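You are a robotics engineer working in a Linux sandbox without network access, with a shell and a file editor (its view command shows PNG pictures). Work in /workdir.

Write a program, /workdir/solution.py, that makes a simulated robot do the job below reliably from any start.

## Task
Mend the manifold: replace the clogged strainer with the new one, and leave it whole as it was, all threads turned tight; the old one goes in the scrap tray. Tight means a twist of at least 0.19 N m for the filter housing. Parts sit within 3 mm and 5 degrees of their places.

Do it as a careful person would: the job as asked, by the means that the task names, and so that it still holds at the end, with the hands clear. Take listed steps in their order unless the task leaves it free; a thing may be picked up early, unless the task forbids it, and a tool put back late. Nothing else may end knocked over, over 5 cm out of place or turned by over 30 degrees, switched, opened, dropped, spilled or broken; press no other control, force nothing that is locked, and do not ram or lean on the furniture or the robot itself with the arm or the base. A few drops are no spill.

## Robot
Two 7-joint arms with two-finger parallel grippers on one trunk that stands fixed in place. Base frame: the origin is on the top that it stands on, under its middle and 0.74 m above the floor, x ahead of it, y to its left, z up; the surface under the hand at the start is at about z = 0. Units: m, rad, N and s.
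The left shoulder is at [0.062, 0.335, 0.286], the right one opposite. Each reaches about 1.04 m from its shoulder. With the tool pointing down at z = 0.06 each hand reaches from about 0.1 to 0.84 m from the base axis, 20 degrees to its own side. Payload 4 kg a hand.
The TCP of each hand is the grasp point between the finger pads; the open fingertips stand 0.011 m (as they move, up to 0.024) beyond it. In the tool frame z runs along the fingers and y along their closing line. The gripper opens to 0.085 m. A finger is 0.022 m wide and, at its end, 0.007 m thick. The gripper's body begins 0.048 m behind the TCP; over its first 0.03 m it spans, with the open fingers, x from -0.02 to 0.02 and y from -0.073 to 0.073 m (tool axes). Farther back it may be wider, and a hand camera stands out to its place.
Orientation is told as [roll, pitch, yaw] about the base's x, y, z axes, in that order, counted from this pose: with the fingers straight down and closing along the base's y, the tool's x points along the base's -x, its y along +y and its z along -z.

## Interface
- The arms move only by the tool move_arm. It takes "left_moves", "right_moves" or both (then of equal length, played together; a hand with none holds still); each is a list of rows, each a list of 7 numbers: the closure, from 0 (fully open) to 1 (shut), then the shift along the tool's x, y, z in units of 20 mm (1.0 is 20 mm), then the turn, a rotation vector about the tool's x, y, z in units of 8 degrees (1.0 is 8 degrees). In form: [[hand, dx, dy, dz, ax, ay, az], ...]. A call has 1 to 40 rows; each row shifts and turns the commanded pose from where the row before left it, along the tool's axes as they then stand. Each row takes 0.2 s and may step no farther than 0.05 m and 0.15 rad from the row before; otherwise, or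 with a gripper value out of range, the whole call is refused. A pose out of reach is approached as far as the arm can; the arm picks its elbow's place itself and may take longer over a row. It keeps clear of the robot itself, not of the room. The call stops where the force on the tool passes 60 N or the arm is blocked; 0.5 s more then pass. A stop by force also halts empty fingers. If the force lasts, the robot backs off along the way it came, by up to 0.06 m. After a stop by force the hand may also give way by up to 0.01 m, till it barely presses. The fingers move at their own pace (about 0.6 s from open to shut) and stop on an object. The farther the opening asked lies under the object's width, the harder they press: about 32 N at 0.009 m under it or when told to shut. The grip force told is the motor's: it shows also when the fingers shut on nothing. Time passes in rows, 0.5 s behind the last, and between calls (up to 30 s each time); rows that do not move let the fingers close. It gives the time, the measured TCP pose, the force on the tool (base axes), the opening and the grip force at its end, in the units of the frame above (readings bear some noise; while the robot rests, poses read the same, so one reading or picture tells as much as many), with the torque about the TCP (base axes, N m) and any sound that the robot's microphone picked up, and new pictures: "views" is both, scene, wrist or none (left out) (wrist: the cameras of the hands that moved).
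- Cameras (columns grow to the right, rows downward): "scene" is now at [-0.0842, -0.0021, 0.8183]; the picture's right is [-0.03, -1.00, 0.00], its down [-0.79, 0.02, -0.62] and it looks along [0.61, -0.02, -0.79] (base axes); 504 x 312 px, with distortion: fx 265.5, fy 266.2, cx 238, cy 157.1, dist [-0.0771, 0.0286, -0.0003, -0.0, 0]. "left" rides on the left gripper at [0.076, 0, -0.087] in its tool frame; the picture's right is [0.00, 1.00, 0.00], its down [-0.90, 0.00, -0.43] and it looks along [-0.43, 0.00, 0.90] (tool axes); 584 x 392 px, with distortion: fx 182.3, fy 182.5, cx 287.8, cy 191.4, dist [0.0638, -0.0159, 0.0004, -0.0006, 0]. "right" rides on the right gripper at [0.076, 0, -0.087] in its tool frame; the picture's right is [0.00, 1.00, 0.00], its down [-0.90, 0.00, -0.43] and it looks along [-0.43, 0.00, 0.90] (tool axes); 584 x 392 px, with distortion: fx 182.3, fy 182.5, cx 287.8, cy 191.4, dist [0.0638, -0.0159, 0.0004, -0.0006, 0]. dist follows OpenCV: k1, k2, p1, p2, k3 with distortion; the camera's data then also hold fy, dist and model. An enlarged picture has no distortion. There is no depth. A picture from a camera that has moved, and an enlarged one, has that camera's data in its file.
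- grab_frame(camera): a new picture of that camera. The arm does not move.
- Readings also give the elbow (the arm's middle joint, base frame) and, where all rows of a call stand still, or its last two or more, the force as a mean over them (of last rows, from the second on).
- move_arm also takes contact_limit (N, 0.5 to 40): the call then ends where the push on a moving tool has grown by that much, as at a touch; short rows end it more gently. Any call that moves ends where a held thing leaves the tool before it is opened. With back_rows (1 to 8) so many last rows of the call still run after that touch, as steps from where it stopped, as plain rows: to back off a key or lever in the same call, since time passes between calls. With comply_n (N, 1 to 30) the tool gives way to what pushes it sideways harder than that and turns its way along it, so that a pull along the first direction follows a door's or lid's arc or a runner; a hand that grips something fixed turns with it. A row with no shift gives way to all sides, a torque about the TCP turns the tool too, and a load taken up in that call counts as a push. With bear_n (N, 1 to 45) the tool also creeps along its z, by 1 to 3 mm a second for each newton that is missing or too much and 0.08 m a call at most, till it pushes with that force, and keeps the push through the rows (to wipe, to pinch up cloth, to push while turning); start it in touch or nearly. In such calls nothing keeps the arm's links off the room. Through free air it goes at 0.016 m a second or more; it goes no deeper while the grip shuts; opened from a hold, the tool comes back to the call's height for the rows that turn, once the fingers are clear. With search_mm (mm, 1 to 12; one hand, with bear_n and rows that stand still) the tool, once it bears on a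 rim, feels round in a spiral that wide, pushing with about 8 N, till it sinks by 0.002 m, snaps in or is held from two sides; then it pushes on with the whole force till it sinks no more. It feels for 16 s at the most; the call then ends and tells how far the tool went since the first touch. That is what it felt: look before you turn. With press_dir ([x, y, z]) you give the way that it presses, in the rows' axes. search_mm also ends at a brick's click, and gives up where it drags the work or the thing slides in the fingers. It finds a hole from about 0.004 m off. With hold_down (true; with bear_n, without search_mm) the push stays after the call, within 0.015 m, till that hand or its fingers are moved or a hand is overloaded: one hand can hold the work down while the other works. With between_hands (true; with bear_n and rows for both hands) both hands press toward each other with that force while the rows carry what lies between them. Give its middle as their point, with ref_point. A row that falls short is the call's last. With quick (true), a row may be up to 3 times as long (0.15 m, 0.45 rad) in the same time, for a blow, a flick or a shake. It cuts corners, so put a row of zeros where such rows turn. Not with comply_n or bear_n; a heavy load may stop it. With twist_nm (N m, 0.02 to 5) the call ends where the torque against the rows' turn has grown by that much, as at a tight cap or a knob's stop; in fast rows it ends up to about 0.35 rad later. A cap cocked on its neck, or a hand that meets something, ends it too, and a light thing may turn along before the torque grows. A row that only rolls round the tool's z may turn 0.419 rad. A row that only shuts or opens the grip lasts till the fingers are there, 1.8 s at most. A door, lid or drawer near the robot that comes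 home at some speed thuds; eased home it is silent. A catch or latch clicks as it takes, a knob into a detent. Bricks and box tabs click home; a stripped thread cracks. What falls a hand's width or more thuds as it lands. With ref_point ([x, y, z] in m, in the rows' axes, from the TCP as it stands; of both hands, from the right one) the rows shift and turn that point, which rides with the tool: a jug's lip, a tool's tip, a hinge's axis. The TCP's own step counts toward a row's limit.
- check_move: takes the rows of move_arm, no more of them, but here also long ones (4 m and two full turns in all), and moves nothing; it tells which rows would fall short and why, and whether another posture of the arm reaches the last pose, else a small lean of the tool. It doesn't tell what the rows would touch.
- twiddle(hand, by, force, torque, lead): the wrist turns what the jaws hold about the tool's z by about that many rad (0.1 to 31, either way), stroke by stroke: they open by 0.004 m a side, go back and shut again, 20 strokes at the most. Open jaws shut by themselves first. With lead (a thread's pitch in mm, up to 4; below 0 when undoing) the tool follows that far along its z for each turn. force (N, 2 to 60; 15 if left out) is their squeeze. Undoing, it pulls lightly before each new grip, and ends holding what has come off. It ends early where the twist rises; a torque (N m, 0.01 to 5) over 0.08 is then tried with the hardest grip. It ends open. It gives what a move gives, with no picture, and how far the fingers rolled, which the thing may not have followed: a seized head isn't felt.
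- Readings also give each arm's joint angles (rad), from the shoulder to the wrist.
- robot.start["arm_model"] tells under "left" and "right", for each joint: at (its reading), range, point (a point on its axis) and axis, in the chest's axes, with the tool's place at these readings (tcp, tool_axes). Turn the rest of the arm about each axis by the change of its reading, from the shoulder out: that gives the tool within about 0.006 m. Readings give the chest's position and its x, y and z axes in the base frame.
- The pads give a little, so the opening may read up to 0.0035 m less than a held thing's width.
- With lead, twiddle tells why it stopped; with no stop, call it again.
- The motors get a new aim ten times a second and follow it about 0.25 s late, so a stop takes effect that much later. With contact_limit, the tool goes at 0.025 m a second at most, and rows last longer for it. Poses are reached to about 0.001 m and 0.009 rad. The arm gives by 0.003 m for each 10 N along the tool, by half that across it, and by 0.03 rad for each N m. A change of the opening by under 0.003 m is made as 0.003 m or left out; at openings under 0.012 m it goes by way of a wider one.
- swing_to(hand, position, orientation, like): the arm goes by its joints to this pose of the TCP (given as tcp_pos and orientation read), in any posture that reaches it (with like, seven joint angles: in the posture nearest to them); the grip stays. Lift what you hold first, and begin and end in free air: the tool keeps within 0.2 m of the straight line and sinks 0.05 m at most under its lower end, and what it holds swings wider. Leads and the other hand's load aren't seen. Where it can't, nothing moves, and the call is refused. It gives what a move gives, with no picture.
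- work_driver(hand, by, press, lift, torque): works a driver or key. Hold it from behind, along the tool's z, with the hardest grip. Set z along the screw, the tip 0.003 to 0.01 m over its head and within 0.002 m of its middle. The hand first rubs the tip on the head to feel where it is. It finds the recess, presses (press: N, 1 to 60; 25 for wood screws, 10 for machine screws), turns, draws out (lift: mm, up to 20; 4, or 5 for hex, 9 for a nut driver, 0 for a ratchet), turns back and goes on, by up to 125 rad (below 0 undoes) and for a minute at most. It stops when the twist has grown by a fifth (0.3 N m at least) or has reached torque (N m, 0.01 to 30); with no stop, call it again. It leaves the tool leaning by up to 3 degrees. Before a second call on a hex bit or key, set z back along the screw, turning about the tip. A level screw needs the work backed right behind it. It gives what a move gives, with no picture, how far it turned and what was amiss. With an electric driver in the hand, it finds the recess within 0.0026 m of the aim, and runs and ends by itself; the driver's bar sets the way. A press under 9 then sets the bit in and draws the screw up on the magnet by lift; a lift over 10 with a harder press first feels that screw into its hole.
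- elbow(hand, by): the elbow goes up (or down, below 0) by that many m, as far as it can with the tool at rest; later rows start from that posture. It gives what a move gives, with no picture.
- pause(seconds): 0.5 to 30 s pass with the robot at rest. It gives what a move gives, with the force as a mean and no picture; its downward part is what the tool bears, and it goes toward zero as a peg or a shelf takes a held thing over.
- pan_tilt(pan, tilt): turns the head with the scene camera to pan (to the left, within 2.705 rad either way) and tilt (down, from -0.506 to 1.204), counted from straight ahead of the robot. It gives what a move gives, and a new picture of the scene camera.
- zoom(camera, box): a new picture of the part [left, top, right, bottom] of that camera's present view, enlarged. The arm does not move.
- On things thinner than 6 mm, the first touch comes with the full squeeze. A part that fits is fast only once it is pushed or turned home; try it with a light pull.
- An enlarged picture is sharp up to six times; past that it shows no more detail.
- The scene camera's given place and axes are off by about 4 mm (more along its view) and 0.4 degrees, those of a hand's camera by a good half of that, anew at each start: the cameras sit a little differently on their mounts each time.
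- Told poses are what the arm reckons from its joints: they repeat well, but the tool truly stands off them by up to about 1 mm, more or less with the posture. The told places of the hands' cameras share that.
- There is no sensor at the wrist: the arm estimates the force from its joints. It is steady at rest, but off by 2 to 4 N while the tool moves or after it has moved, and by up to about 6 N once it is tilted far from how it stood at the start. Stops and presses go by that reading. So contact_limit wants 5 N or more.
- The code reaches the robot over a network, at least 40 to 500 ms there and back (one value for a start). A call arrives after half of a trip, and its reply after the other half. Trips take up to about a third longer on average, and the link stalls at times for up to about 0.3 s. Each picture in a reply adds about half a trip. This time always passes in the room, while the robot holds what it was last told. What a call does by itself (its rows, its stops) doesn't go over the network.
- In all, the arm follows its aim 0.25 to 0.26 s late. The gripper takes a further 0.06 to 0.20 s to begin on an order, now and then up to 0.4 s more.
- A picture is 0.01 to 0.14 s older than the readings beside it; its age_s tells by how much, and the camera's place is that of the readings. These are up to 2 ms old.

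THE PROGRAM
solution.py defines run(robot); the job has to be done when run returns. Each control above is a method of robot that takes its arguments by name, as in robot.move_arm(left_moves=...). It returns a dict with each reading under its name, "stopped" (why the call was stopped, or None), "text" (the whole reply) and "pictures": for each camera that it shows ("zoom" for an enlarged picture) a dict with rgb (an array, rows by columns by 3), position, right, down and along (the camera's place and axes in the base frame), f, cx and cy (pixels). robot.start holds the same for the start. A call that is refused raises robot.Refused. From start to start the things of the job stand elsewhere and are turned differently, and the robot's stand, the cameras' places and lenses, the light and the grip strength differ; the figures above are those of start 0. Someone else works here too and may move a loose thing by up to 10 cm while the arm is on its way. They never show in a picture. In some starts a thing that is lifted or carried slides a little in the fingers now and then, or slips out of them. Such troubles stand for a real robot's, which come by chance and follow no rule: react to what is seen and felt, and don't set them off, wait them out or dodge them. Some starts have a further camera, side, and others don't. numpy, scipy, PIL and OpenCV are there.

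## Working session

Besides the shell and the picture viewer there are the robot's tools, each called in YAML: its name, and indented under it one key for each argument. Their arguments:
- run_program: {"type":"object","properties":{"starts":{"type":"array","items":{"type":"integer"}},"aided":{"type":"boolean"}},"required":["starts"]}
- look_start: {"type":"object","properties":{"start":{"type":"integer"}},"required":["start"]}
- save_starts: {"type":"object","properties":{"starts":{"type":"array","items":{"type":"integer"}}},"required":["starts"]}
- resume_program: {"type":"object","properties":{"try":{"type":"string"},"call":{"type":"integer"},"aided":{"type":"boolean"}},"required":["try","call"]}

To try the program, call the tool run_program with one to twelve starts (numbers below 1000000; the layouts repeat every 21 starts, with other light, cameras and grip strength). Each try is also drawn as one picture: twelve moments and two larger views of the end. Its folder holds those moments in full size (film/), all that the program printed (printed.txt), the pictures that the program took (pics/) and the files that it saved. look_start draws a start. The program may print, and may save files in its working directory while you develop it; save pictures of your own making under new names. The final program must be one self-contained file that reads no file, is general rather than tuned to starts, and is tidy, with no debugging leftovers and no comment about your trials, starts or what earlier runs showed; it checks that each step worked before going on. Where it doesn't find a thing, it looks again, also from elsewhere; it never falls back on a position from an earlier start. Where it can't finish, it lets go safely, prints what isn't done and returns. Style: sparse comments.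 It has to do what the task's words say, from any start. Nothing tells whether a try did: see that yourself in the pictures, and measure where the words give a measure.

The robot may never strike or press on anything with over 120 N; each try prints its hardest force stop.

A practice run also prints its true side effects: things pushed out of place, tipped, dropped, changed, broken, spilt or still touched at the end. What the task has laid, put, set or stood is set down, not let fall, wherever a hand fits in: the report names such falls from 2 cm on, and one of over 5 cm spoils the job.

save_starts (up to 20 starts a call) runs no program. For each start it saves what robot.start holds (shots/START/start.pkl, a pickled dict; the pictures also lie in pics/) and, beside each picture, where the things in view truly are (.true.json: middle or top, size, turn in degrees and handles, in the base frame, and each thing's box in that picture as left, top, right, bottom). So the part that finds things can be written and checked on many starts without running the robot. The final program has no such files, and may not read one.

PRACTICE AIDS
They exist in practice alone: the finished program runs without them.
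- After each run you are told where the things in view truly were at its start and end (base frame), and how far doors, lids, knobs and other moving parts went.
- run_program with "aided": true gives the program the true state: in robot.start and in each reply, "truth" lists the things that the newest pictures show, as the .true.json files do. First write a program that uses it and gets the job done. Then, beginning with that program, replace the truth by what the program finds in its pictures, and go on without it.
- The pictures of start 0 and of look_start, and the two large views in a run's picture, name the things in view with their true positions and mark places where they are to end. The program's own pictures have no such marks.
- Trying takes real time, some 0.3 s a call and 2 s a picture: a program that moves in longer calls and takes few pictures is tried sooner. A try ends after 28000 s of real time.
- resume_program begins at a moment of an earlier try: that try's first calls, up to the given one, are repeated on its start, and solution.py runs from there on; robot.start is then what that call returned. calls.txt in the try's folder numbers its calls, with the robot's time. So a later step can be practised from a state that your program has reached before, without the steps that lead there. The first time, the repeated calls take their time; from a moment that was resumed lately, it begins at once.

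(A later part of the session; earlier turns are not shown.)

```bash
mkdir -p /workdir/dev && cd /workdir && cat > dev/lib0.py <<'EOF'
import numpy as np, cv2, pickle
from scipy.spatial.transform import Rotation as Rot
R0 = np.diag([-1.0, 1.0, -1.0])
def rot(rpy): return Rot.from_euler('xyz', rpy).as_matrix() @ R0
class Bot:
    def __init__(s, robot):
        s.r = robot; s.last = robot.start; s.grip = {'left':0.0,'right':0.0}; s.n=0
    def call(s, name, **kw):
        s.last2 = getattr(s.r, name)(**kw)
        if 'left_tcp_pos' in s.last2 or 'right_tcp_pos' in s.last2:
            d = dict(s.last); d.update(s.last2); s.last = d
        return s.last2
    def pose(s, h):
        return np.array(s.last[h+'_tcp_pos']), rot(s.last[h+'_orientation'])
    def rows(s, h, p, R, step=0.03, turn=0.12, grip=None):
        p0, Ra = s.pose(h)
        if R is None: R = Ra
        if p is None: p = p0
        rv = Rot.from_matrix(Ra.T @ R).as_rotvec()
        n = max(1, int(np.ceil(max(np.linalg.norm(np.array(p)-p0)/step, np.linalg.norm(rv)/turn))))
        g = s.grip[h] if grip is None else grip
        s.grip[h] = g
        out = []
        for i in range(n):
            Ri = Ra @ Rot.from_rotvec(rv*i/n).as_matrix()
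            d = Ri.T @ (np.array(p)-p0)/n
            out.append([g, *(d/0.02), *(rv/n/np.radians(8))])
        return [[float(x) for x in r] for r in out]
    def go(s, h, p=None, R=None, step=0.03, turn=0.12, grip=None, **kw):
        rows = s.rows(h, p, R, step, turn, grip)
        for i in range(0, len(rows), 40):
            r = s.call('move_arm', **{h+'_moves': rows[i:i+40]}, **kw)
            if r['stopped']: print('STOP', r['stopped']); break
        return r
    def show(s, h, tag=''):
        L = s.last
        print(tag, 't=%.1f'%L['time'], h, L[h+'_tcp_pos'], L[h+'_orientation'], 'F', L[h+'_ft_force'], 'T', L[h+'_wrist_torque'], 'w', L[h+'_gripper_width'], 'gf', L[h+'_gripper_force'], 'q', L[h+'_joint angles'], 'stop', L['stopped'])
    def save(s, name, pic):
        cv2.imwrite(name+'.png', pic['rgb'][:,:,::-1])
        pickle.dump({'pic':pic,'state':{k:v for k,v in s.last.items() if k!='pictures'}}, open(name+'.pkl','wb'))
    def frame(s, cam, name):
        p = s.call('grab_frame', camera=cam)['pictures'][cam]; s.save(name, p); return p
    def zoom(s, cam, box, name):
        p = s.call('zoom', camera=cam, box=[int(b) for b in box])['pictures']['zoom']; s.save(name, p); return p
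def project(c, P):
    P = np.atleast_2d(P) - c['position']
    x = P@c['right']/(P@c['along']); y = P@c['down']/(P@c['along'])
    if c.get('dist') is not None:
        k1,k2,p1,p2,k3 = c['dist']; r2=x*x+y*y; k=1+k1*r2+k2*r2**2+k3*r2**3
        x,y = x*k+2*p1*x*y+p2*(r2+2*x*x), y*k+p1*(r2+2*y*y)+2*p2*x*y
    return np.c_[c['cx']+c['f']*x, c['cy']+c.get('fy',c['f'])*y]
EOF
cat dev/lib0.py > solution.py; cat >> solution.py <<'EOF'
def run(robot):
    b = Bot(robot)
    r = b.zoom('scene', [170,110,330,210], 'z_scene'); print({k:(v.shape if k=='rgb' else v) for k,v in r.items()})
    print(b.last2['text'])
    b.go('right', [0.45,-0.3,0.35], rot([0,0,0]))
    b.show('right')
    b.go('left', [0.42,0.0,0.30], rot([0,1.2,0])); b.show('left'); print(b.last['text'])
    p = b.frame('left','leaf')
    uv = project(p, [[0.2,-0.012,0.14]])[0]; print(uv)
    b.zoom('left',[uv[0]-150,max(0,uv[1]-100),uv[0]+150,uv[1]+100],'leafz')
    b.zoom('left',[uv[0]-150,max(0,uv[1]-100),uv[0],uv[1]],'leafz1')
    b.zoom('left',[uv[0],max(0,uv[1]-100),uv[0]+150,uv[1]],'leafz2')
    b.zoom('left',[uv[0]-150,uv[1]-10,uv[0],uv[1]+90],'leafz3')
    b.zoom('left',[uv[0],uv[1]-10,uv[0]+150,uv[1]+90],'leafz4')
    b.go('left', [0.47,0.0,0.22], rot([0,0,0])); b.show('left')
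    p = b.frame('left','top')
    for n,P in (('hous',[0.53,0,0.1]),('new',[0.444,0.085,0.046]),('peg',[0.53,0.17,0.025]),('peg2',[0.39,-0.29,0.025])):
        uv = project(p,[P])[0]; w = 80 if n=='hous' else 40
        try: b.zoom('left',[uv[0]-w,uv[1]-w*.67,uv[0]+w,uv[1]+w*.67],'z_'+n)
        except Exception as e: print(n, uv, e)
EOF
```

```text
(no output)
```

run_program:
  starts: [0]
  aided: true

```text
start 0: the program ran to its end; ended at 14 s after 15 calls; force stops 0; side effects: none; picture: runs/002_start0/film.png
truly, at the start (base frame, m): new strainer middle [0.444, 0.085, 0.046], turned -51.0 degrees; filter housing middle [0.53, 0.0, 0.114], turned 90.0 degrees; manifold scrap top [0.55, -0.24, 0.022], turned 90.0 degrees; scrap tray middle [0.55, -0.24, 0.033], turned 90.0 degrees; sprayer manifold middle [0.53, 0.0, 0.082], turned 90.0 degrees; leaflet middle [0.183, -0.012, 0.133], turned 94.0 degrees; sprayer filter board middle [0.49, 0.0, 0.016], turned 90.0 degrees
truly, at the end (base frame, m): new strainer middle [0.444, 0.085, 0.046], turned -51.0 degrees; filter housing middle [0.53, 0.0, 0.114], turned 90.0 degrees; manifold scrap top [0.55, -0.24, 0.022], turned 90.0 degrees; sprayer manifold middle [0.53, 0.0, 0.082], turned 90.0 degrees; sprayer filter board middle [0.49, 0.0, 0.016], turned 90.0 degrees; leaflet middle [0.183, -0.012, 0.133], turned 94.0 degrees; scrap tray middle [0.55, -0.24, 0.033], turned 90.0 degrees
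{'position': array([-0.0842, -0.0021,  0.8183]), 'right': array([-0.0282, -0.9996,  0.    ]), 'down': array([-0.7881,  0.0223, -0.6151]), 'along': array([ 0.6149, -0.0174, -0.7884]), 'f': 822.6, 'cx': 213.8, 'cy': 147.1, 'age_s': 0.032, 'rgb': (313, 504, 3)}
3.10 times; it has an f, cx and cy of its own
 t=2.3 right [0.4493, -0.301, 0.3498] [0.003, 0.0, 0.0] F [-0.8, 1.7, 2.9] T [-0.32, -0.11, -0.09] w 0.0852 gf 0.0 q [-0.485, 0.257, -0.726, 1.492, 0.168, 1.457, 2.899] stop None
 t=4.9 left [0.396, 0.0385, 0.3288] [-0.01, 0.698, 0.002] F [1.1, 3.5, 2.1] T [-0.39, -0.2, 0.2] w 0.0852 gf 0.1 q [0.267, 0.845, -0.625, 0.848, -0.058, 2.051, 2.292] stop None
time: 4.9
left_tcp_pos: [0.396, 0.0385, 0.3288]
left_orientation: [-0.01, 0.698, 0.002]
left_ft_force: [1.1, 3.5, 2.1]
left_wrist_torque: [-0.39, -0.2, 0.2]
left_gripper_width: 0.0852
left_gripper_force: 0.1
left_joint angles: [0.267, 0.845, -0.625, 0.848, -0.058, 2.051, 2.292]
left_elbow: [0.3629, 0.2539, 0.5679]
left hand out of reach, approached as far as the arm can: row 7 (row 7: joint 6 at its end (1 is at the shoulder); short by 0.007 m and 0.07 rad)
right_tcp_pos: [0.4494, -0.3002, 0.3498]
right_orientation: [0.0, 0.0, 0.002]
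right_ft_force: [-0.9, 1.7, 2.8]
right_wrist_torque: [-0.32, -0.14, -0.09]
right_gripper_width: 0.0852
right_gripper_force: 0.0
right_joint angles: [-0.48, 0.257, -0.726, 1.492, 0.171, 1.457, 2.894]
right_elbow: [0.1479, -0.3841, 0.6941]
left joints allow a turn about the tool's z of: [0.873, -5.411]
chest position: [0.0001, -0.0, 0.2858]
chest axes: [[1.0, 0.0, 0.0], [0.0, 1.0, 0.0], [0.0, 0.0, 1.0]]
head pan, tilt: [-0.028, 0.908]
[262.40322467 131.23752505]
 t=10.8 left [0.4705, 0.0, 0.2199] [0.0, 0.0, 0.0] F [1.3, 1.4, 0.6] T [0.05, 0.14, -0.12] w 0.0852 gf 0.0 q [0.384, 0.642, -0.524, 1.325, 0.321, 1.257, 2.222] stop None
```

```bash
cd /workdir && ls runs/002_start0 runs/002_start0/*/; cat runs/002_start0/calls.txt
```

```text
runs/002_start0:
calls.txt
film
film.png
leaf.pkl
leaf.png
leafz.pkl
leafz.png
leafz1.pkl
leafz1.png
leafz2.pkl
leafz2.png
leafz3.pkl
leafz3.png
leafz4.pkl
leafz4.png
pics
printed.txt
solution.py
top.pkl
top.png
z_hous.pkl
z_hous.png
z_new.pkl
z_new.png
z_peg.pkl
z_peg.png
z_peg2.pkl
z_peg2.png
z_scene.pkl
z_scene.png

runs/002_start0/film/:
00_0s.png
01_0s.png
02_5s.png
03_5s.png
04_5s.png
05_5s.png
06_11s.png
07_11s.png
08_11s.png
09_11s.png
10_14s.png
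11_14s.png

runs/002_start0/pics/:
000_left.json
000_left.png
000_right.json
000_right.png
000_scene.json
000_scene.png
001_zoom.json
001_zoom.png
004_left.json
004_left.png
006_zoom.json
006_zoom.png
007_zoom.json
007_zoom.png
008_zoom.json
008_zoom.png
009_zoom.json
009_zoom.png
010_zoom.json
010_zoom.png
013_left.json
013_left.png
014_zoom.json
014_zoom.png
015_zoom.json
015_zoom.png
016_zoom.json
016_zoom.png
017_zoom.json
017_zoom.png
1 0.2 s zoom
2 2.3 s move_arm
3 4.9 s move_arm
4 5.3 s grab_frame
5 5.9 s zoom
6 6.5 s zoom
7 7.2 s zoom
8 7.8 s zoom
9 8.3 s zoom
10 10.8 s move_arm
11 11.2 s grab_frame
12 11.8 s zoom
13 12.3 s zoom
14 13.0 s zoom
15 13.6 s zoom
```

View /workdir/runs/002_start0/film.png

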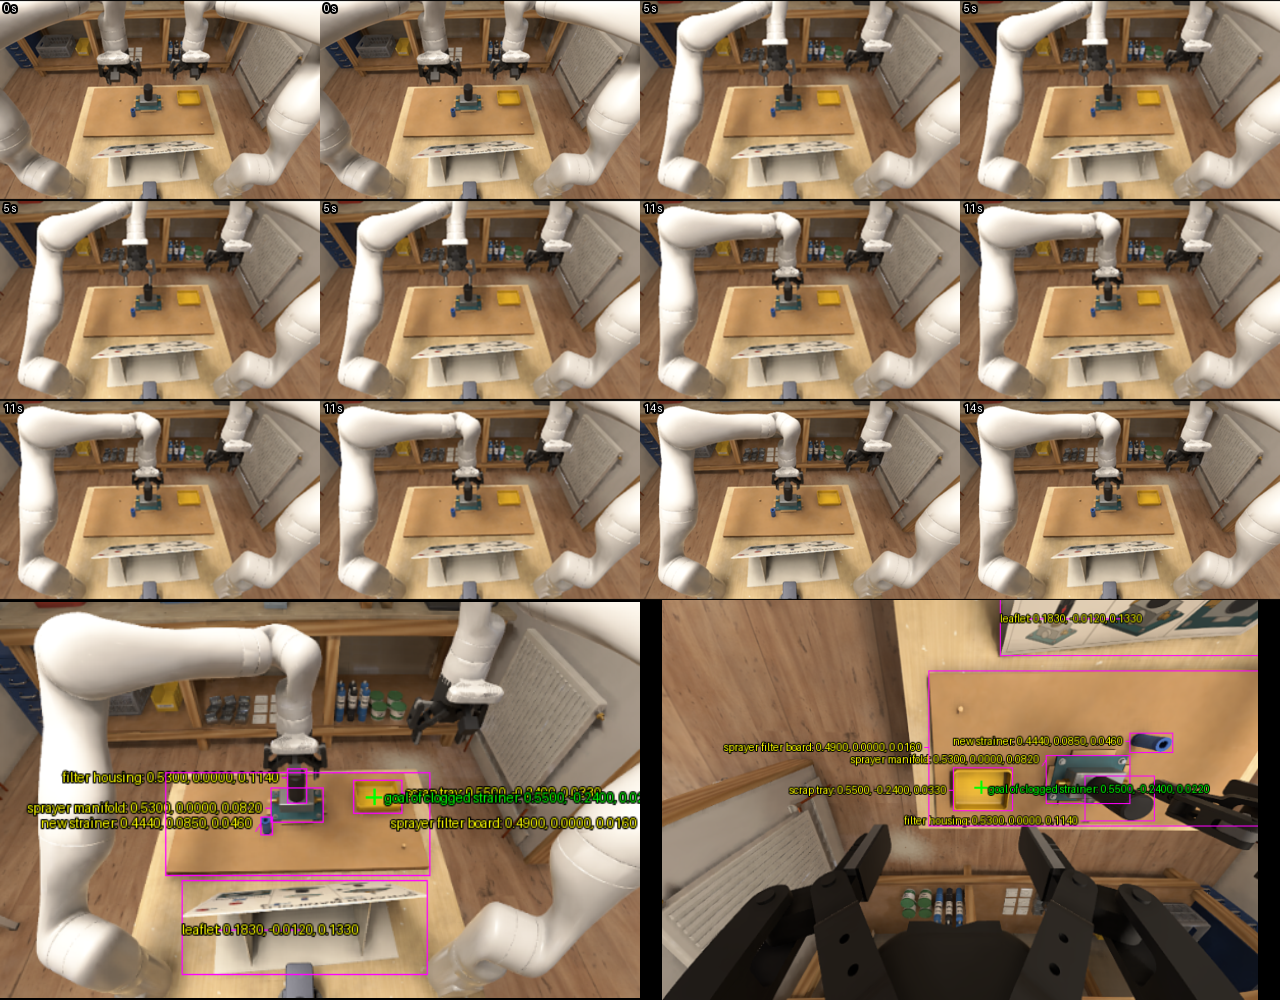

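```bash
cd /workdir && cat > dev/mont.py <<'EOF'
import sys
from PIL import Image, ImageDraw
out=sys.argv[1]; cols=int(sys.argv[2]); fs=sys.argv[3:]
ims=[Image.open(f).convert('RGB') for f in fs]
W=max(i.size[0] for i in ims); H=max(i.size[1] for i in ims)
M=Image.new('RGB',(W*cols,H*((len(ims)+cols-1)//cols)))
for j,im in enumerate(ims):
    ImageDraw.Draw(im).text((3,3),'/'.join(fs[j].split('/')[-2:]),fill=(255,255,0))
    M.paste(im,((j%cols)*W,(j//cols)*H))
M.save(out)
EOF
cd runs/002_start0; python3 ../../dev/mont.py ../../m0.png 2 leaf.png leafz.png leafz1.png leafz2.png leafz3.png leafz4.png;  python3 ../../dev/mont.py ../../m1.png 2 top.png z_hous.png z_new.png z_peg.png z_peg2.png z_scene.png
```

```text
(no output)
```

View /workdir/m0.png

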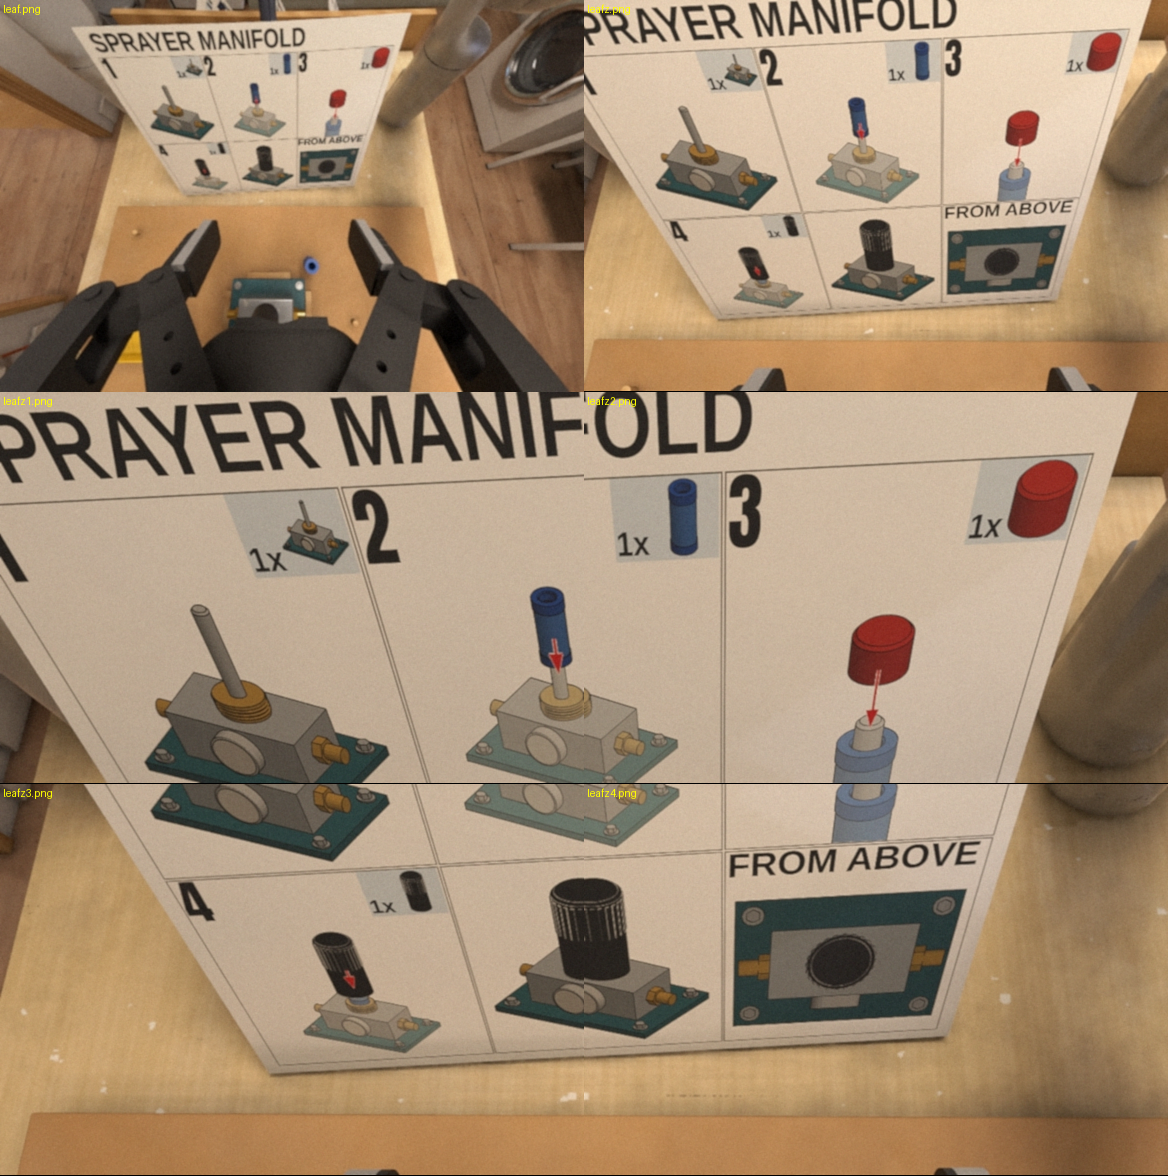

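View /workdir/m1.png

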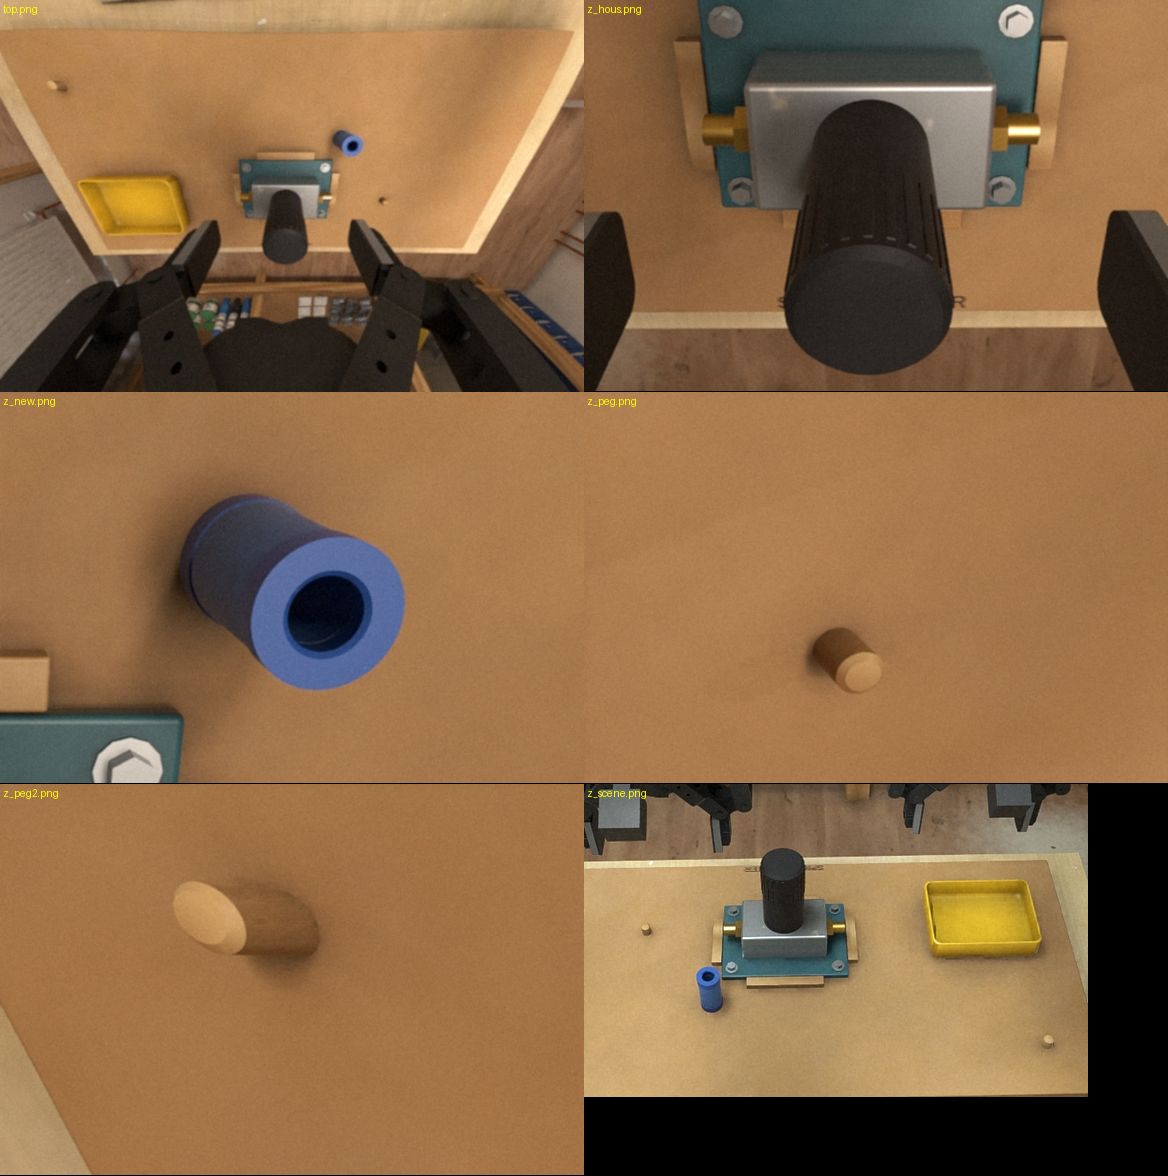

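```bash
cd /workdir && cat dev/lib0.py > solution.py; cat >> solution.py <<'EOF'
def run(robot):
    b = Bot(robot)
    b.go('right', [0.53,-0.17,0.25], rot([0,0,0]))
    b.go('left', [0.53,0.0,0.22], rot([0,0,0])); b.show('left')
    b.go('left', [0.53,0.0,0.142], rot([0,0,0]), step=0.01, contact_limit=10); b.show('left')
    b.frame('left','pre')
    b.call('move_arm', left_moves=[[1,0,0,0,0,0,0]]); b.show('left'); print(b.last['text'])
    for i in range(8):
        r = b.call('twiddle', hand='left', by=-3.14, force=30, torque=1.0, lead=-3); print(r['text']); print({k:v for k,v in r.items() if k not in b.r.start})
        print([t for t in r.get('truth',[]) if 'hous' in t['name']])
        p = b.call('grab_frame', camera='right')['pictures']['right']
        uv = project(p,[[0.53,0,0.1]])[0]; w=60
        b.zoom('right',[uv[0]-w,uv[1]-w*.67,uv[0]+w,uv[1]+w*.67],'z_%d'%i)
        print([t for t in b.last2.get('truth',[]) if 'hous' in t['name']])
        if b.last['left_gripper_force']>5: break
EOF
```

```text
(no output)
```

run_program:
  starts: [0]
  aided: true

```text
start 0: the program ran to its end; ended at 167 s after 26 calls; force stops 0; side effects: manifold housing is still touched; picture: runs/003_start0/film.png
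truly, at the start (base frame, m): new strainer middle [0.444, 0.085, 0.046], turned -51.0 degrees; filter housing middle [0.53, 0.0, 0.114], turned 90.0 degrees; manifold scrap top [0.55, -0.24, 0.022], turned 90.0 degrees; scrap tray middle [0.55, -0.24, 0.033], turned 90.0 degrees; sprayer manifold middle [0.53, 0.0, 0.082], turned 90.0 degrees; leaflet middle [0.183, -0.012, 0.133], turned 94.0 degrees; sprayer filter board middle [0.49, 0.0, 0.016], turned 90.0 degrees
truly, at the end (base frame, m): new strainer middle [0.444, 0.085, 0.046], turned -51.0 degrees; filter housing middle [0.53, 0.0, 0.129], turned -121.0 degrees; manifold scrap top [0.55, -0.24, 0.022], turned 90.0 degrees; sprayer manifold middle [0.53, 0.0, 0.082], turned 90.0 degrees; sprayer filter board middle [0.49, 0.0, 0.016], turned 90.0 degrees; scrap tray middle [0.55, -0.24, 0.033], turned 90.0 degrees; leaflet middle [0.183, -0.012, 0.133], turned 94.0 degrees
oot_top_z': [0.074, 0.17]}]
time: 154.7
left_tcp_pos: [0.531, -0.0003, 0.1525]
left_orientation: [-0.007, 0.0, -3.133]
left_ft_force: [1.6, 0.7, -0.1]
left_mean force: [1.62, 0.64, -0.12]
left_wrist_torque: [0.14, 0.37, -0.12]
left_gripper_width: 0.0715
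left_gripper_force: 0.1
left_joint angles: [0.661, 0.757, 0.096, 1.237, -0.066, 1.154, -0.572]
left_elbow: [0.2919, 0.1562, 0.5909]
right_tcp_pos: [0.5299, -0.17, 0.2499]
right_orientation: [0.0, 0.0, 0.0]
right_ft_force: [-1.1, -0.9, 0.8]
right_mean force: [-1.13, -1.01, 0.83]
right_wrist_torque: [0.03, -0.15, -0.04]
right_gripper_width: 0.0852
right_gripper_force: 0.0
right_joint angles: [-0.079, 0.586, -0.696, 1.381, 0.375, 1.309, 2.512]
right_elbow: [0.288, -0.3551, 0.6391]
chest position: [0.0001, -0.0, 0.2858]
chest axes: [[1.0, 0.0, 0.0], [0.0, 1.0, 0.0], [0.0, 0.0, 1.0]]
head pan, tilt: [-0.028, 0.908]
fingers rolled: -3.142
strokes: 3
{'left_mean force': [1.62, 0.64, -0.12], 'right_mean force': [-1.13, -1.01, 0.83], 'fingers rolled': -3.142, 'strokes': 3}
[{'name': 'filter housing', 'centre': [0.53, 0.0, 0.123], 'size': [0.048, 0.048, 0.096], 'yaw': 89.0, 'tilt': 0, 'foot_top_z': [0.075, 0.171]}]
[{'name': 'filter housing', 'centre': [0.53, 0.0, 0.123], 'size': [0.048, 0.048, 0.096], 'yaw': 89.0, 'tilt': 0, 'foot_top_z': [0.075, 0.171]}]
time: 165.4
left_tcp_pos: [0.5299, -0.0007, 0.1583]
left_orientation: [0.005, 0.005, -0.516]
left_ft_force: [2.8, 0.6, -3.0]
left_wrist_torque: [0.03, 0.42, -0.05]
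left_gripper_width: 0.048
left_gripper_force: 31.5
left_joint angles: [0.967, 0.826, 0.719, 1.246, -0.527, 1.26, -2.878]
left_elbow: [0.243, 0.077, 0.568]
right_tcp_pos: [0.53, -0.17, 0.2499]
right_orientation: [0.0, 0.0, 0.0]
right_ft_force: [-1.1, -1.0, 0.9]
right_wrist_torque: [0.04, -0.16, -0.04]
right_gripper_width: 0.0852
right_gripper_force: 0.1
right_joint angles: [-0.079, 0.586, -0.696, 1.381, 0.375, 1.309, 2.512]
right_elbow: [0.288, -0.3551, 0.6391]
chest position: [0.0001, -0.0, 0.2858]
chest axes: [[1.0, 0.0, 0.0], [0.0, 1.0, 0.0], [0.0, 0.0, 1.0]]
head pan, tilt: [-0.028, 0.908]
fingers rolled: -2.618
strokes: 2
stopped: it has come off its thread and is still held
{'fingers rolled': -2.618, 'strokes': 2}
[{'name': 'filter housing', 'centre': [0.53, 0.0, 0.129], 'size': [0.048, 0.048, 0.096], 'yaw': -121.0, 'tilt': 1, 'foot_top_z': [0.08, 0.177]}]
[{'name': 'filter housing', 'centre': [0.53, 0.0, 0.129], 'size': [0.048, 0.048, 0.096], 'yaw': -121.0, 'tilt': 1, 'foot_top_z': [0.08, 0.177]}]
```

```bash
cd /workdir/runs/003_start0 && cat calls.txt; grep -E "^(left_tcp|left_orient|left_ft|left_wrist|left_gripper|left_joint|fingers|strokes|stopped|\[\{| t=)" printed.txt | cut -c1-260; python3 ../../dev/mont.py ../../m0.png 2 pre.png z_0.png z_3.png z_6.png
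```

```text
1 1.9 s move_arm
2 4.5 s move_arm
3 8.5 s move_arm
4 8.9 s grab_frame
5 11.4 s move_arm
6 23.3 s twiddle
7 23.7 s grab_frame
8 24.4 s zoom
9 49.6 s twiddle
10 50.0 s grab_frame
11 50.6 s zoom
12 75.8 s twiddle
13 76.2 s grab_frame
14 76.8 s zoom
15 102.0 s twiddle
16 102.4 s grab_frame
17 103.0 s zoom
18 128.4 s twiddle
19 128.8 s grab_frame
20 129.5 s zoom
21 154.7 s twiddle
22 155.1 s grab_frame
23 155.8 s zoom
24 165.4 s twiddle
25 165.8 s grab_frame
26 166.3 s zoom
 t=4.5 left [0.5302, -0.0008, 0.2195] [0.0, 0.002, 0.002] F [2.4, 3.1, 0.2] T [-0.29, 0.19, -0.09] w 0.0852 gf 0.0 q [0.461, 0.724, -0.309, 1.115, 0.208, 1.332, 2.395] stop None
 t=8.5 left [0.5304, 0.0007, 0.1417] [0.0, 0.0, 0.002] F [1.7, -0.1, 1.2] T [0.22, 0.22, -0.15] w 0.0852 gf 0.1 q [0.468, 0.789, -0.276, 1.251, 0.215, 1.131, 2.382] stop None
 t=11.4 left [0.5305, 0.0, 0.1422] [-0.002, -0.002, 0.002] F [2.2, -0.2, 1.2] T [0.27, 0.22, -0.13] w 0.048 gf 31.7 q [0.468, 0.787, -0.278, 1.251, 0.215, 1.129, 2.382] stop None
left_tcp_pos: [0.5305, 0.0, 0.1422]
left_orientation: [-0.002, -0.002, 0.002]
left_ft_force: [2.2, -0.2, 1.2]
left_wrist_torque: [0.27, 0.22, -0.13]
left_gripper_width: 0.048
left_gripper_force: 31.7
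left_joint angles: [0.468, 0.787, -0.278, 1.251, 0.215, 1.129, 2.382]
left_tcp_pos: [0.5301, -0.0001, 0.1437]
left_orientation: [0.0, 0.002, 3.136]
left_ft_force: [0.8, 0.7, -0.4]
left_wrist_torque: [0.12, 0.15, -0.07]
left_gripper_width: 0.0715
left_gripper_force: 0.0
left_joint angles: [0.836, 0.785, 0.436, 1.271, -0.332, 1.154, -0.374]
fingers rolled: -3.142
strokes: 2
[{'name': 'filter housing', 'centre': [0.53, 0.0, 0.116], 'size': [0.048, 0.048, 0.096], 'yaw': -90.0, 'tilt': 0, 'foot_top_z': [0.068, 0.164]}]
[{'name': 'filter housing', 'centre': [0.53, 0.0, 0.116], 'size': [0.048, 0.048, 0.096], 'yaw': -90.0, 'tilt': 0, 'foot_top_z': [0.068, 0.164]}]
left_tcp_pos: [0.53, -0.0, 0.1449]
left_orientation: [-0.007, 0.004, 3.14]
left_ft_force: [1.4, -0.6, -1.7]
left_wrist_torque: [0.32, 0.22, -0.22]
left_gripper_width: 0.0715
left_gripper_force: 0.1
left_joint angles: [0.782, 0.773, 0.321, 1.262, -0.236, 1.145, -0.445]
fingers rolled: -3.142
strokes: 3
[{'name': 'filter housing', 'centre': [0.53, 0.0, 0.117], 'size': [0.048, 0.048, 0.096], 'yaw': 90.0, 'tilt': 0, 'foot_top_z': [0.069, 0.165]}]
[{'name': 'filter housing', 'centre': [0.53, 0.0, 0.117], 'size': [0.048, 0.048, 0.096], 'yaw': 90.0, 'tilt': 0, 'foot_top_z': [0.069, 0.165]}]
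left_tcp_pos: [0.5301, -0.0005, 0.1472]
left_orientation: [-0.007, 0.004, -3.142]
left_ft_force: [0.4, 0.3, 0.1]
left_wrist_torque: [0.15, 0.13, -0.21]
left_gripper_width: 0.0715
left_gripper_force: 0.0
left_joint angles: [0.737, 0.766, 0.237, 1.253, -0.171, 1.143, -0.492]
fingers rolled: -3.142
strokes: 3
[{'name': 'filter housing', 'centre': [0.53, 0.0, 0.119], 'size': [0.048, 0.048, 0.096], 'yaw': -90.0, 'tilt': 0, 'foot_top_z': [0.071, 0.167]}]
[{'name': 'filter housing', 'centre': [0.53, 0.0, 0.119], 'size': [0.048, 0.048, 0.096], 'yaw': -90.0, 'tilt': 0, 'foot_top_z': [0.071, 0.167]}]
left_tcp_pos: [0.5296, -0.0001, 0.149]
left_orientation: [-0.009, 0.0, -3.14]
left_ft_force: [2.1, 0.6, -2.1]
left_wrist_torque: [0.03, 0.1, -0.19]
left_gripper_width: 0.0715
left_gripper_force: 0.0
left_joint angles: [0.705, 0.761, 0.176, 1.248, -0.126, 1.147, -0.527]
fingers rolled: -3.142
strokes: 3
[{'name': 'filter housing', 'centre': [0.53, 0.0, 0.12], 'size': [0.048, 0.048, 0.096], 'yaw': 90.0, 'tilt': 0, 'foot_top_z': [0.072, 0.168]}]
[{'name': 'filter housing', 'centre': [0.53, 0.0, 0.12], 'size': [0.048, 0.048, 0.096], 'yaw': 90.0, 'tilt': 0, 'foot_top_z': [0.072, 0.168]}]
left_tcp_pos: [0.5308, -0.0004, 0.1511]
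left_orientation: [-0.007, 0.0, -3.141]
left_ft_force: [0.4, -0.2, -1.4]
left_wrist_torque: [0.18, 0.04, -0.22]
left_gripper_width: 0.0715
left_gripper_force: 0.0
left_joint angles: [0.679, 0.759, 0.129, 1.241, -0.091, 1.15, -0.548]
fingers rolled: -3.142
strokes: 3
[{'name': 'filter housing', 'centre': [0.53, 0.0, 0.122], 'size': [0.048, 0.048, 0.096], 'yaw': -91.0, 'tilt': 0, 'foot_top_z': [0.074, 0.17]}]
[{'name': 'filter housing', 'centre': [0.53, 0.0, 0.122], 'size': [0.048, 0.048, 0.096], 'yaw': -91.0, 'tilt': 0, 'foot_top_z': [0.074, 0.17]}]
left_tcp_pos: [0.531, -0.0003, 0.1525]
left_orientation: [-0.007, 0.0, -3.133]
left_ft_force: [1.6, 0.7, -0.1]
left_wrist_torque: [0.14, 0.37, -0.12]
left_gripper_width: 0.0715
left_gripper_force: 0.1
left_joint angles: [0.661, 0.757, 0.096, 1.237, -0.066, 1.154, -0.572]
fingers rolled: -3.142
strokes: 3
[{'name': 'filter housing', 'centre': [0.53, 0.0, 0.123], 'size': [0.048, 0.048, 0.096], 'yaw': 89.0, 'tilt': 0, 'foot_top_z': [0.075, 0.171]}]
[{'name': 'filter housing', 'centre': [0.53, 0.0, 0.123], 'size': [0.048, 0.048, 0.096], 'yaw': 89.0, 'tilt': 0, 'foot_top_z': [0.075, 0.171]}]
left_tcp_pos: [0.5299, -0.0007, 0.1583]
left_orientation: [0.005, 0.005, -0.516]
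left_ft_force: [2.8, 0.6, -3.0]
left_wrist_torque: [0.03, 0.42, -0.05]
left_gripper_width: 0.048
left_gripper_force: 31.5
left_joint angles: [0.967, 0.826, 0.719, 1.246, -0.527, 1.26, -2.878]
fingers rolled: -2.618
strokes: 2
stopped: it has come off its thread and is still held
[{'name': 'filter housing', 'centre': [0.53, 0.0, 0.129], 'size': [0.048, 0.048, 0.096], 'yaw': -121.0, 'tilt': 1, 'foot_top_z': [0.08, 0.177]}]
[{'name': 'filter housing', 'centre': [0.53, 0.0, 0.129], 'size': [0.048, 0.048, 0.096], 'yaw': -121.0, 'tilt': 1, 'foot_top_z': [0.08, 0.177]}]
```

View /workdir/m0.png

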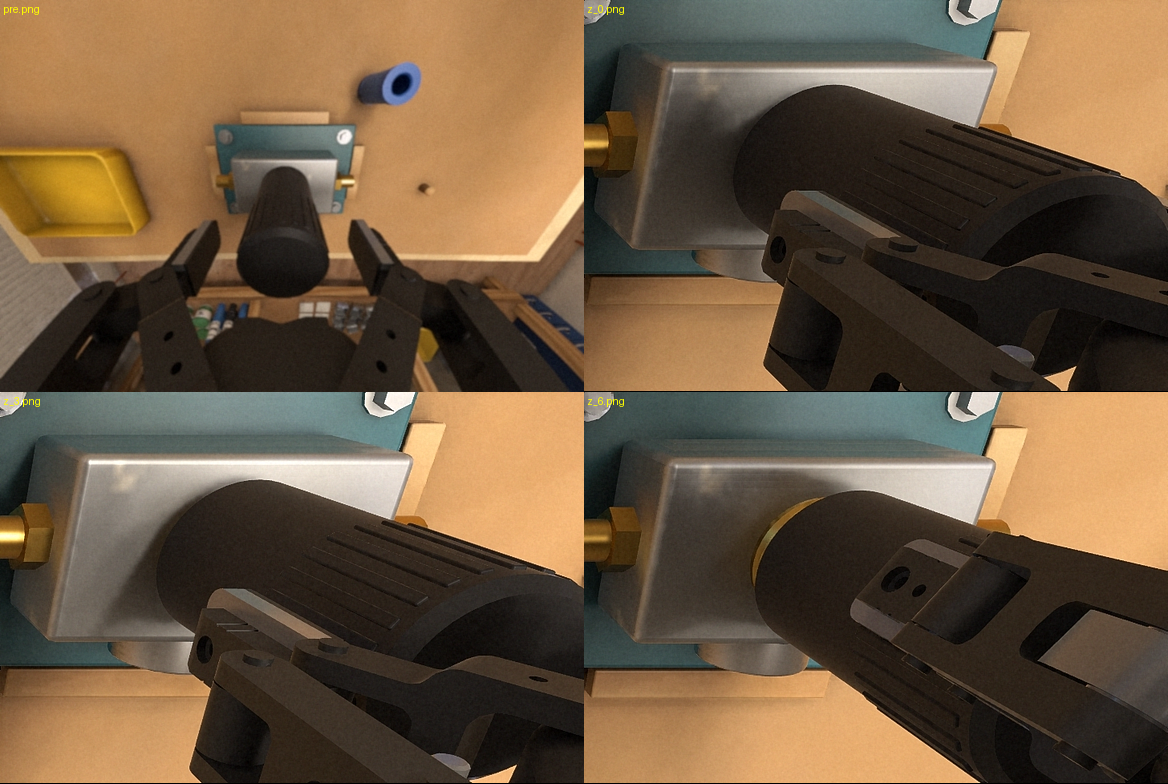

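```bash
cd /workdir && cat dev/lib0.py > solution.py; cat >> solution.py <<'EOF'
def truth(b, key=''):
    for t in b.last2.get('truth',[]):
        if key in t['name']: print('   ', t)
def zoomat(b, cam, P, w, name):
    p = b.call('grab_frame', camera=cam)['pictures'][cam]
    uv = project(p,[P])[0]
    return b.zoom(cam,[uv[0]-w,uv[1]-w*.67,uv[0]+w,uv[1]+w*.67],name)
def run(robot):
    b = Bot(robot); b.grip['left']=1
    print(robot.start.keys())
    b.call('pause', seconds=0.5)
    p,R = b.pose('left')
    for i in range(4):
        b.go('left', [0.53,0,0.158+0.022*(i+1)], rot([0,0,-0.516]), step=0.005, contact_limit=10); b.show('left')
        zoomat(b,'right',[0.53,0,0.12],70,'up%d'%i); truth(b)
    b.go('left', [0.53,0.0,0.27], rot([0,0,0])); b.show('left')
    b.frame('left','held')
    b.go('left', [0.42,0.25,0.27], rot([0,0,0])); b.show('left')
    b.go('left', [0.42,0.25,0.11], rot([0,0,0])); b.show('left')
    b.go('left', [0.42,0.25,0.085], rot([0,0,0]), step=0.003, contact_limit=6); b.show('left'); print(b.last['text'])
    b.call('move_arm', left_moves=[[0,0,0,0,0,0,0]]); b.grip['left']=0
    b.go('left', [0.42,0.25,0.22], rot([0,0,0])); b.show('left')
    b.go('left', [0.50,0.0,0.2], rot([0,0,0])); b.show('left')
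    zoomat(b,'left',[0.53,0,0.11],60,'in_l'); truth(b)
    b.go('right', [0.53,-0.15,0.14], rot([0,0,1.57])); b.show('right')
    zoomat(b,'right',[0.53,0,0.11],60,'in_r'); truth(b)
    zoomat(b,'scene',[0.53,0,0.11],40,'in_s'); truth(b)
EOF
```

```text
(no output)
```

resume_program:
  try: "003_start0"
  call: 24
  aided: true

```text
start 0: the program ran to its end; ended at 203 s after 28 calls; force stops 0; side effects: none; picture: runs/004_start0/film.png
truly, at the start (base frame, m): new strainer middle [0.444, 0.085, 0.046], turned -51.0 degrees; filter housing middle [0.53, 0.0, 0.114], turned 90.0 degrees; manifold scrap top [0.55, -0.24, 0.022], turned 90.0 degrees; scrap tray middle [0.55, -0.24, 0.033], turned 90.0 degrees; sprayer manifold middle [0.53, 0.0, 0.082], turned 90.0 degrees; leaflet middle [0.183, -0.012, 0.133], turned 94.0 degrees; sprayer filter board middle [0.49, 0.0, 0.016], turned 90.0 degrees
truly, at the end (base frame, m): new strainer middle [0.444, 0.085, 0.046], turned -51.0 degrees; filter retainer middle [0.53, 0.0, 0.144], turned 90.0 degrees; filter housing middle [0.42, 0.251, 0.066], turned -91.0 degrees; clogged strainer middle [0.53, 0.0, 0.108], turned 90.0 degrees; manifold scrap top [0.55, -0.24, 0.022], turned 90.0 degrees; scrap tray middle [0.55, -0.24, 0.033], turned 90.0 degrees; sprayer manifold middle [0.53, 0.0, 0.082], turned 90.0 degrees; sprayer filter board middle [0.49, 0.0, 0.016], turned 90.0 degrees; leaflet middle [0.183, -0.012, 0.133], turned 94.0 degrees
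iner', 'centre': [0.444, 0.085, 0.046], 'size': [0.026, 0.026, 0.055], 'yaw': -51.0, 'tilt': 0, 'foot_top_z': [0.018, 0.073]}
    {'name': 'filter retainer', 'centre': [0.53, 0.0, 0.144], 'size': [0.024, 0.024, 0.016], 'yaw': 90.0, 'tilt': 0, 'foot_top_z': [0.135, 0.152]}
    {'name': 'filter housing', 'centre': [0.42, 0.251, 0.066], 'size': [0.048, 0.048, 0.096], 'yaw': -91.0, 'tilt': 0, 'foot_top_z': [0.018, 0.114]}
    {'name': 'clogged strainer', 'centre': [0.53, 0.0, 0.108], 'size': [0.026, 0.026, 0.055], 'yaw': 90.0, 'tilt': 0, 'foot_top_z': [0.08, 0.135]}
    {'name': 'manifold scrap', 'top': [0.55, -0.24, 0.022], 'size': [0.124, 0.094], 'yaw': 90.0}
    {'name': 'scrap tray', 'centre': [0.55, -0.24, 0.033], 'size': [0.13, 0.1, 0.03], 'yaw': 90.0, 'tilt': 0, 'foot_top_z': [0.018, 0.048]}
    {'name': 'sprayer manifold', 'centre': [0.53, 0.0, 0.082], 'size': [0.15, 0.11, 0.128], 'yaw': 90.0, 'tilt': 0, 'foot_top_z': [0.018, 0.146]}
    {'name': 'sprayer filter board', 'centre': [0.49, 0.0, 0.016], 'size': [0.7, 0.34, 0.032], 'yaw': 90.0, 'tilt': 0, 'foot_top_z': [0.0, 0.032]}
    {'name': 'leaflet', 'centre': [0.183, -0.012, 0.133], 'size': [0.42, 0.193, 0.265], 'yaw': 94.0, 'tilt': 0, 'foot_top_z': [0.0, 0.265]}
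    {'name': 'new strainer', 'centre': [0.444, 0.085, 0.046], 'size': [0.026, 0.026, 0.055], 'yaw': -51.0, 'tilt': 0, 'foot_top_z': [0.018, 0.073]}
    {'name': 'filter retainer', 'centre': [0.53, 0.0, 0.144], 'size': [0.024, 0.024, 0.016], 'yaw': 90.0, 'tilt': 0, 'foot_top_z': [0.135, 0.152]}
    {'name': 'filter housing', 'centre': [0.42, 0.251, 0.066], 'size': [0.048, 0.048, 0.096], 'yaw': -91.0, 'tilt': 0, 'foot_top_z': [0.018, 0.114]}
    {'name': 'clogged strainer', 'centre': [0.53, 0.0, 0.108], 'size': [0.026, 0.026, 0.055], 'yaw': 90.0, 'tilt': 0, 'foot_top_z': [0.08, 0.135]}
    {'name': 'manifold scrap', 'top': [0.55, -0.24, 0.022], 'size': [0.124, 0.094], 'yaw': 90.0}
    {'name': 'scrap tray', 'centre': [0.55, -0.24, 0.033], 'size': [0.13, 0.1, 0.03], 'yaw': 90.0, 'tilt': 0, 'foot_top_z': [0.018, 0.048]}
    {'name': 'sprayer manifold', 'centre': [0.53, 0.0, 0.082], 'size': [0.15, 0.11, 0.128], 'yaw': 90.0, 'tilt': 0, 'foot_top_z': [0.018, 0.146]}
    {'name': 'sprayer filter board', 'centre': [0.49, 0.0, 0.016], 'size': [0.7, 0.34, 0.032], 'yaw': 90.0, 'tilt': 0, 'foot_top_z': [0.0, 0.032]}
    {'name': 'leaflet', 'centre': [0.183, -0.012, 0.133], 'size': [0.42, 0.193, 0.265], 'yaw': 94.0, 'tilt': 0, 'foot_top_z': [0.0, 0.265]}
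```

```bash
cd /workdir/runs/004_start0 && grep -E "^( t=|STOP|stopped|dict)" printed.txt | cut -c1-260; grep -m3 -E "retainer|clogged" printed.txt; python3 ../../dev/mont.py ../../m0.png 2 up1.png up3.png held.png in_l.png in_r.png in_s.png
```

```text
dict_keys(['stopped', 'text', 'time', 'left_tcp_pos', 'left_orientation', 'left_ft_force', 'left_wrist_torque', 'left_gripper_width', 'left_gripper_force', 'left_joint angles', 'left_elbow', 'right_tcp_pos', 'right_orientation', 'right_ft_force', 'right_wrist_
 t=168.7 left [0.5302, -0.0003, 0.181] [-0.002, 0.0, -0.517] F [3.4, 0.3, -3.0] T [0.09, 0.58, -0.15] w 0.048 gf 31.7 q [0.962, 0.799, 0.724, 1.216, -0.517, 1.307, -2.887] stop None
 t=171.8 left [0.53, -0.0001, 0.2018] [-0.002, 0.0, -0.517] F [1.7, 0.6, -5.0] T [0.2, 0.3, -0.11] w 0.048 gf 32.1 q [0.96, 0.78, 0.731, 1.183, -0.503, 1.354, -2.899] stop None
 t=174.9 left [0.5295, -0.0002, 0.2236] [-0.002, 0.0, -0.518] F [2.1, -0.6, -3.9] T [0.1, 0.4, -0.1] w 0.048 gf 31.6 q [0.958, 0.763, 0.738, 1.141, -0.49, 1.408, -2.913] stop None
 t=178.1 left [0.5305, -0.0004, 0.2461] [0.005, 0.004, -0.516] F [1.9, -0.3, -3.2] T [0.09, 0.07, -0.17] w 0.048 gf 31.4 q [0.951, 0.752, 0.744, 1.082, -0.478, 1.471, -2.932] stop None
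 t=181.6 left [0.5287, 0.0007, 0.2689] [-0.005, -0.007, -0.017] F [2.4, -0.3, -3.0] T [0.27, 0.29, -0.22] w 0.048 gf 32.0 q [1.112, 1.19, 1.934, 1.066, -1.389, 2.053, -3.056] stop None
 t=185.1 left [0.42, 0.2504, 0.2707] [0.002, 0.002, 0.004] F [3.0, -1.1, -0.5] T [0.34, 0.35, 0.09] w 0.048 gf 31.8 q [1.192, 0.862, 1.906, 1.801, -0.801, 1.665, -2.374] stop None
 t=187.2 left [0.42, 0.2504, 0.1099] [0.0, -0.003, 0.002] F [1.8, -0.9, -1.1] T [0.16, 0.12, -0.15] w 0.048 gf 30.8 q [1.11, 1.084, 1.655, 2.084, -1.108, 1.403, -2.187] stop None
STOP stopped in row 7 (left hand): the force on the tool changed by as much as was asked; the commanded pose now lies on the row's line, as far along as the tool got
 t=189.6 left [0.4199, 0.2503, 0.0953] [0.002, -0.003, 0.003] F [1.3, 1.3, -2.2] T [0.11, 0.13, -0.15] w 0.048 gf 31.3 q [1.101, 1.105, 1.623, 2.1, -1.141, 1.381, -2.175] stop stopped in row 7 (left hand): the force on the tool changed by as much as was asked;
stopped in row 7 (left hand): the force on the tool changed by as much as was asked; the commanded pose now lies on the row's line, as far along as the tool got
 t=193.1 left [0.4199, 0.25, 0.2209] [0.0, 0.002, -0.007] F [2.9, 1.7, -1.2] T [-0.13, 0.33, -0.16] w 0.0852 gf 0.0 q [1.175, 0.92, 1.836, 1.904, -0.873, 1.571, -2.314] stop None
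 t=195.8 left [0.5012, 0.0002, 0.1992] [0.003, 0.003, -0.004] F [1.1, 0.8, 1.5] T [0.02, 0.07, -0.16] w 0.0852 gf 0.1 q [1.246, 1.141, 1.658, 1.297, -1.169, 1.765, -3.03] stop None
 t=200.6 right [0.5301, -0.1545, 0.1608] [0.0, -0.002, 1.262] F [-0.4, -0.8, 1.5] T [0.19, -0.02, 0.13] w 0.0852 gf 0.2 q [-0.199, 1.491, -2.026, 1.51, 1.511, 2.026, 3.06] stop None
    {'name': 'clogged strainer', 'centre': [0.53, 0.0, 0.108], 'size': [0.026, 0.026, 0.055], 'yaw': 90.0, 'tilt': 0, 'foot_top_z': [0.08, 0.135]}
    {'name': 'clogged strainer', 'centre': [0.53, 0.0, 0.108], 'size': [0.026, 0.026, 0.055], 'yaw': 90.0, 'tilt': 0, 'foot_top_z': [0.08, 0.135]}
    {'name': 'clogged strainer', 'centre': [0.53, 0.0, 0.108], 'size': [0.026, 0.026, 0.055], 'yaw': 90.0, 'tilt': 0, 'foot_top_z': [0.08, 0.135]}
```

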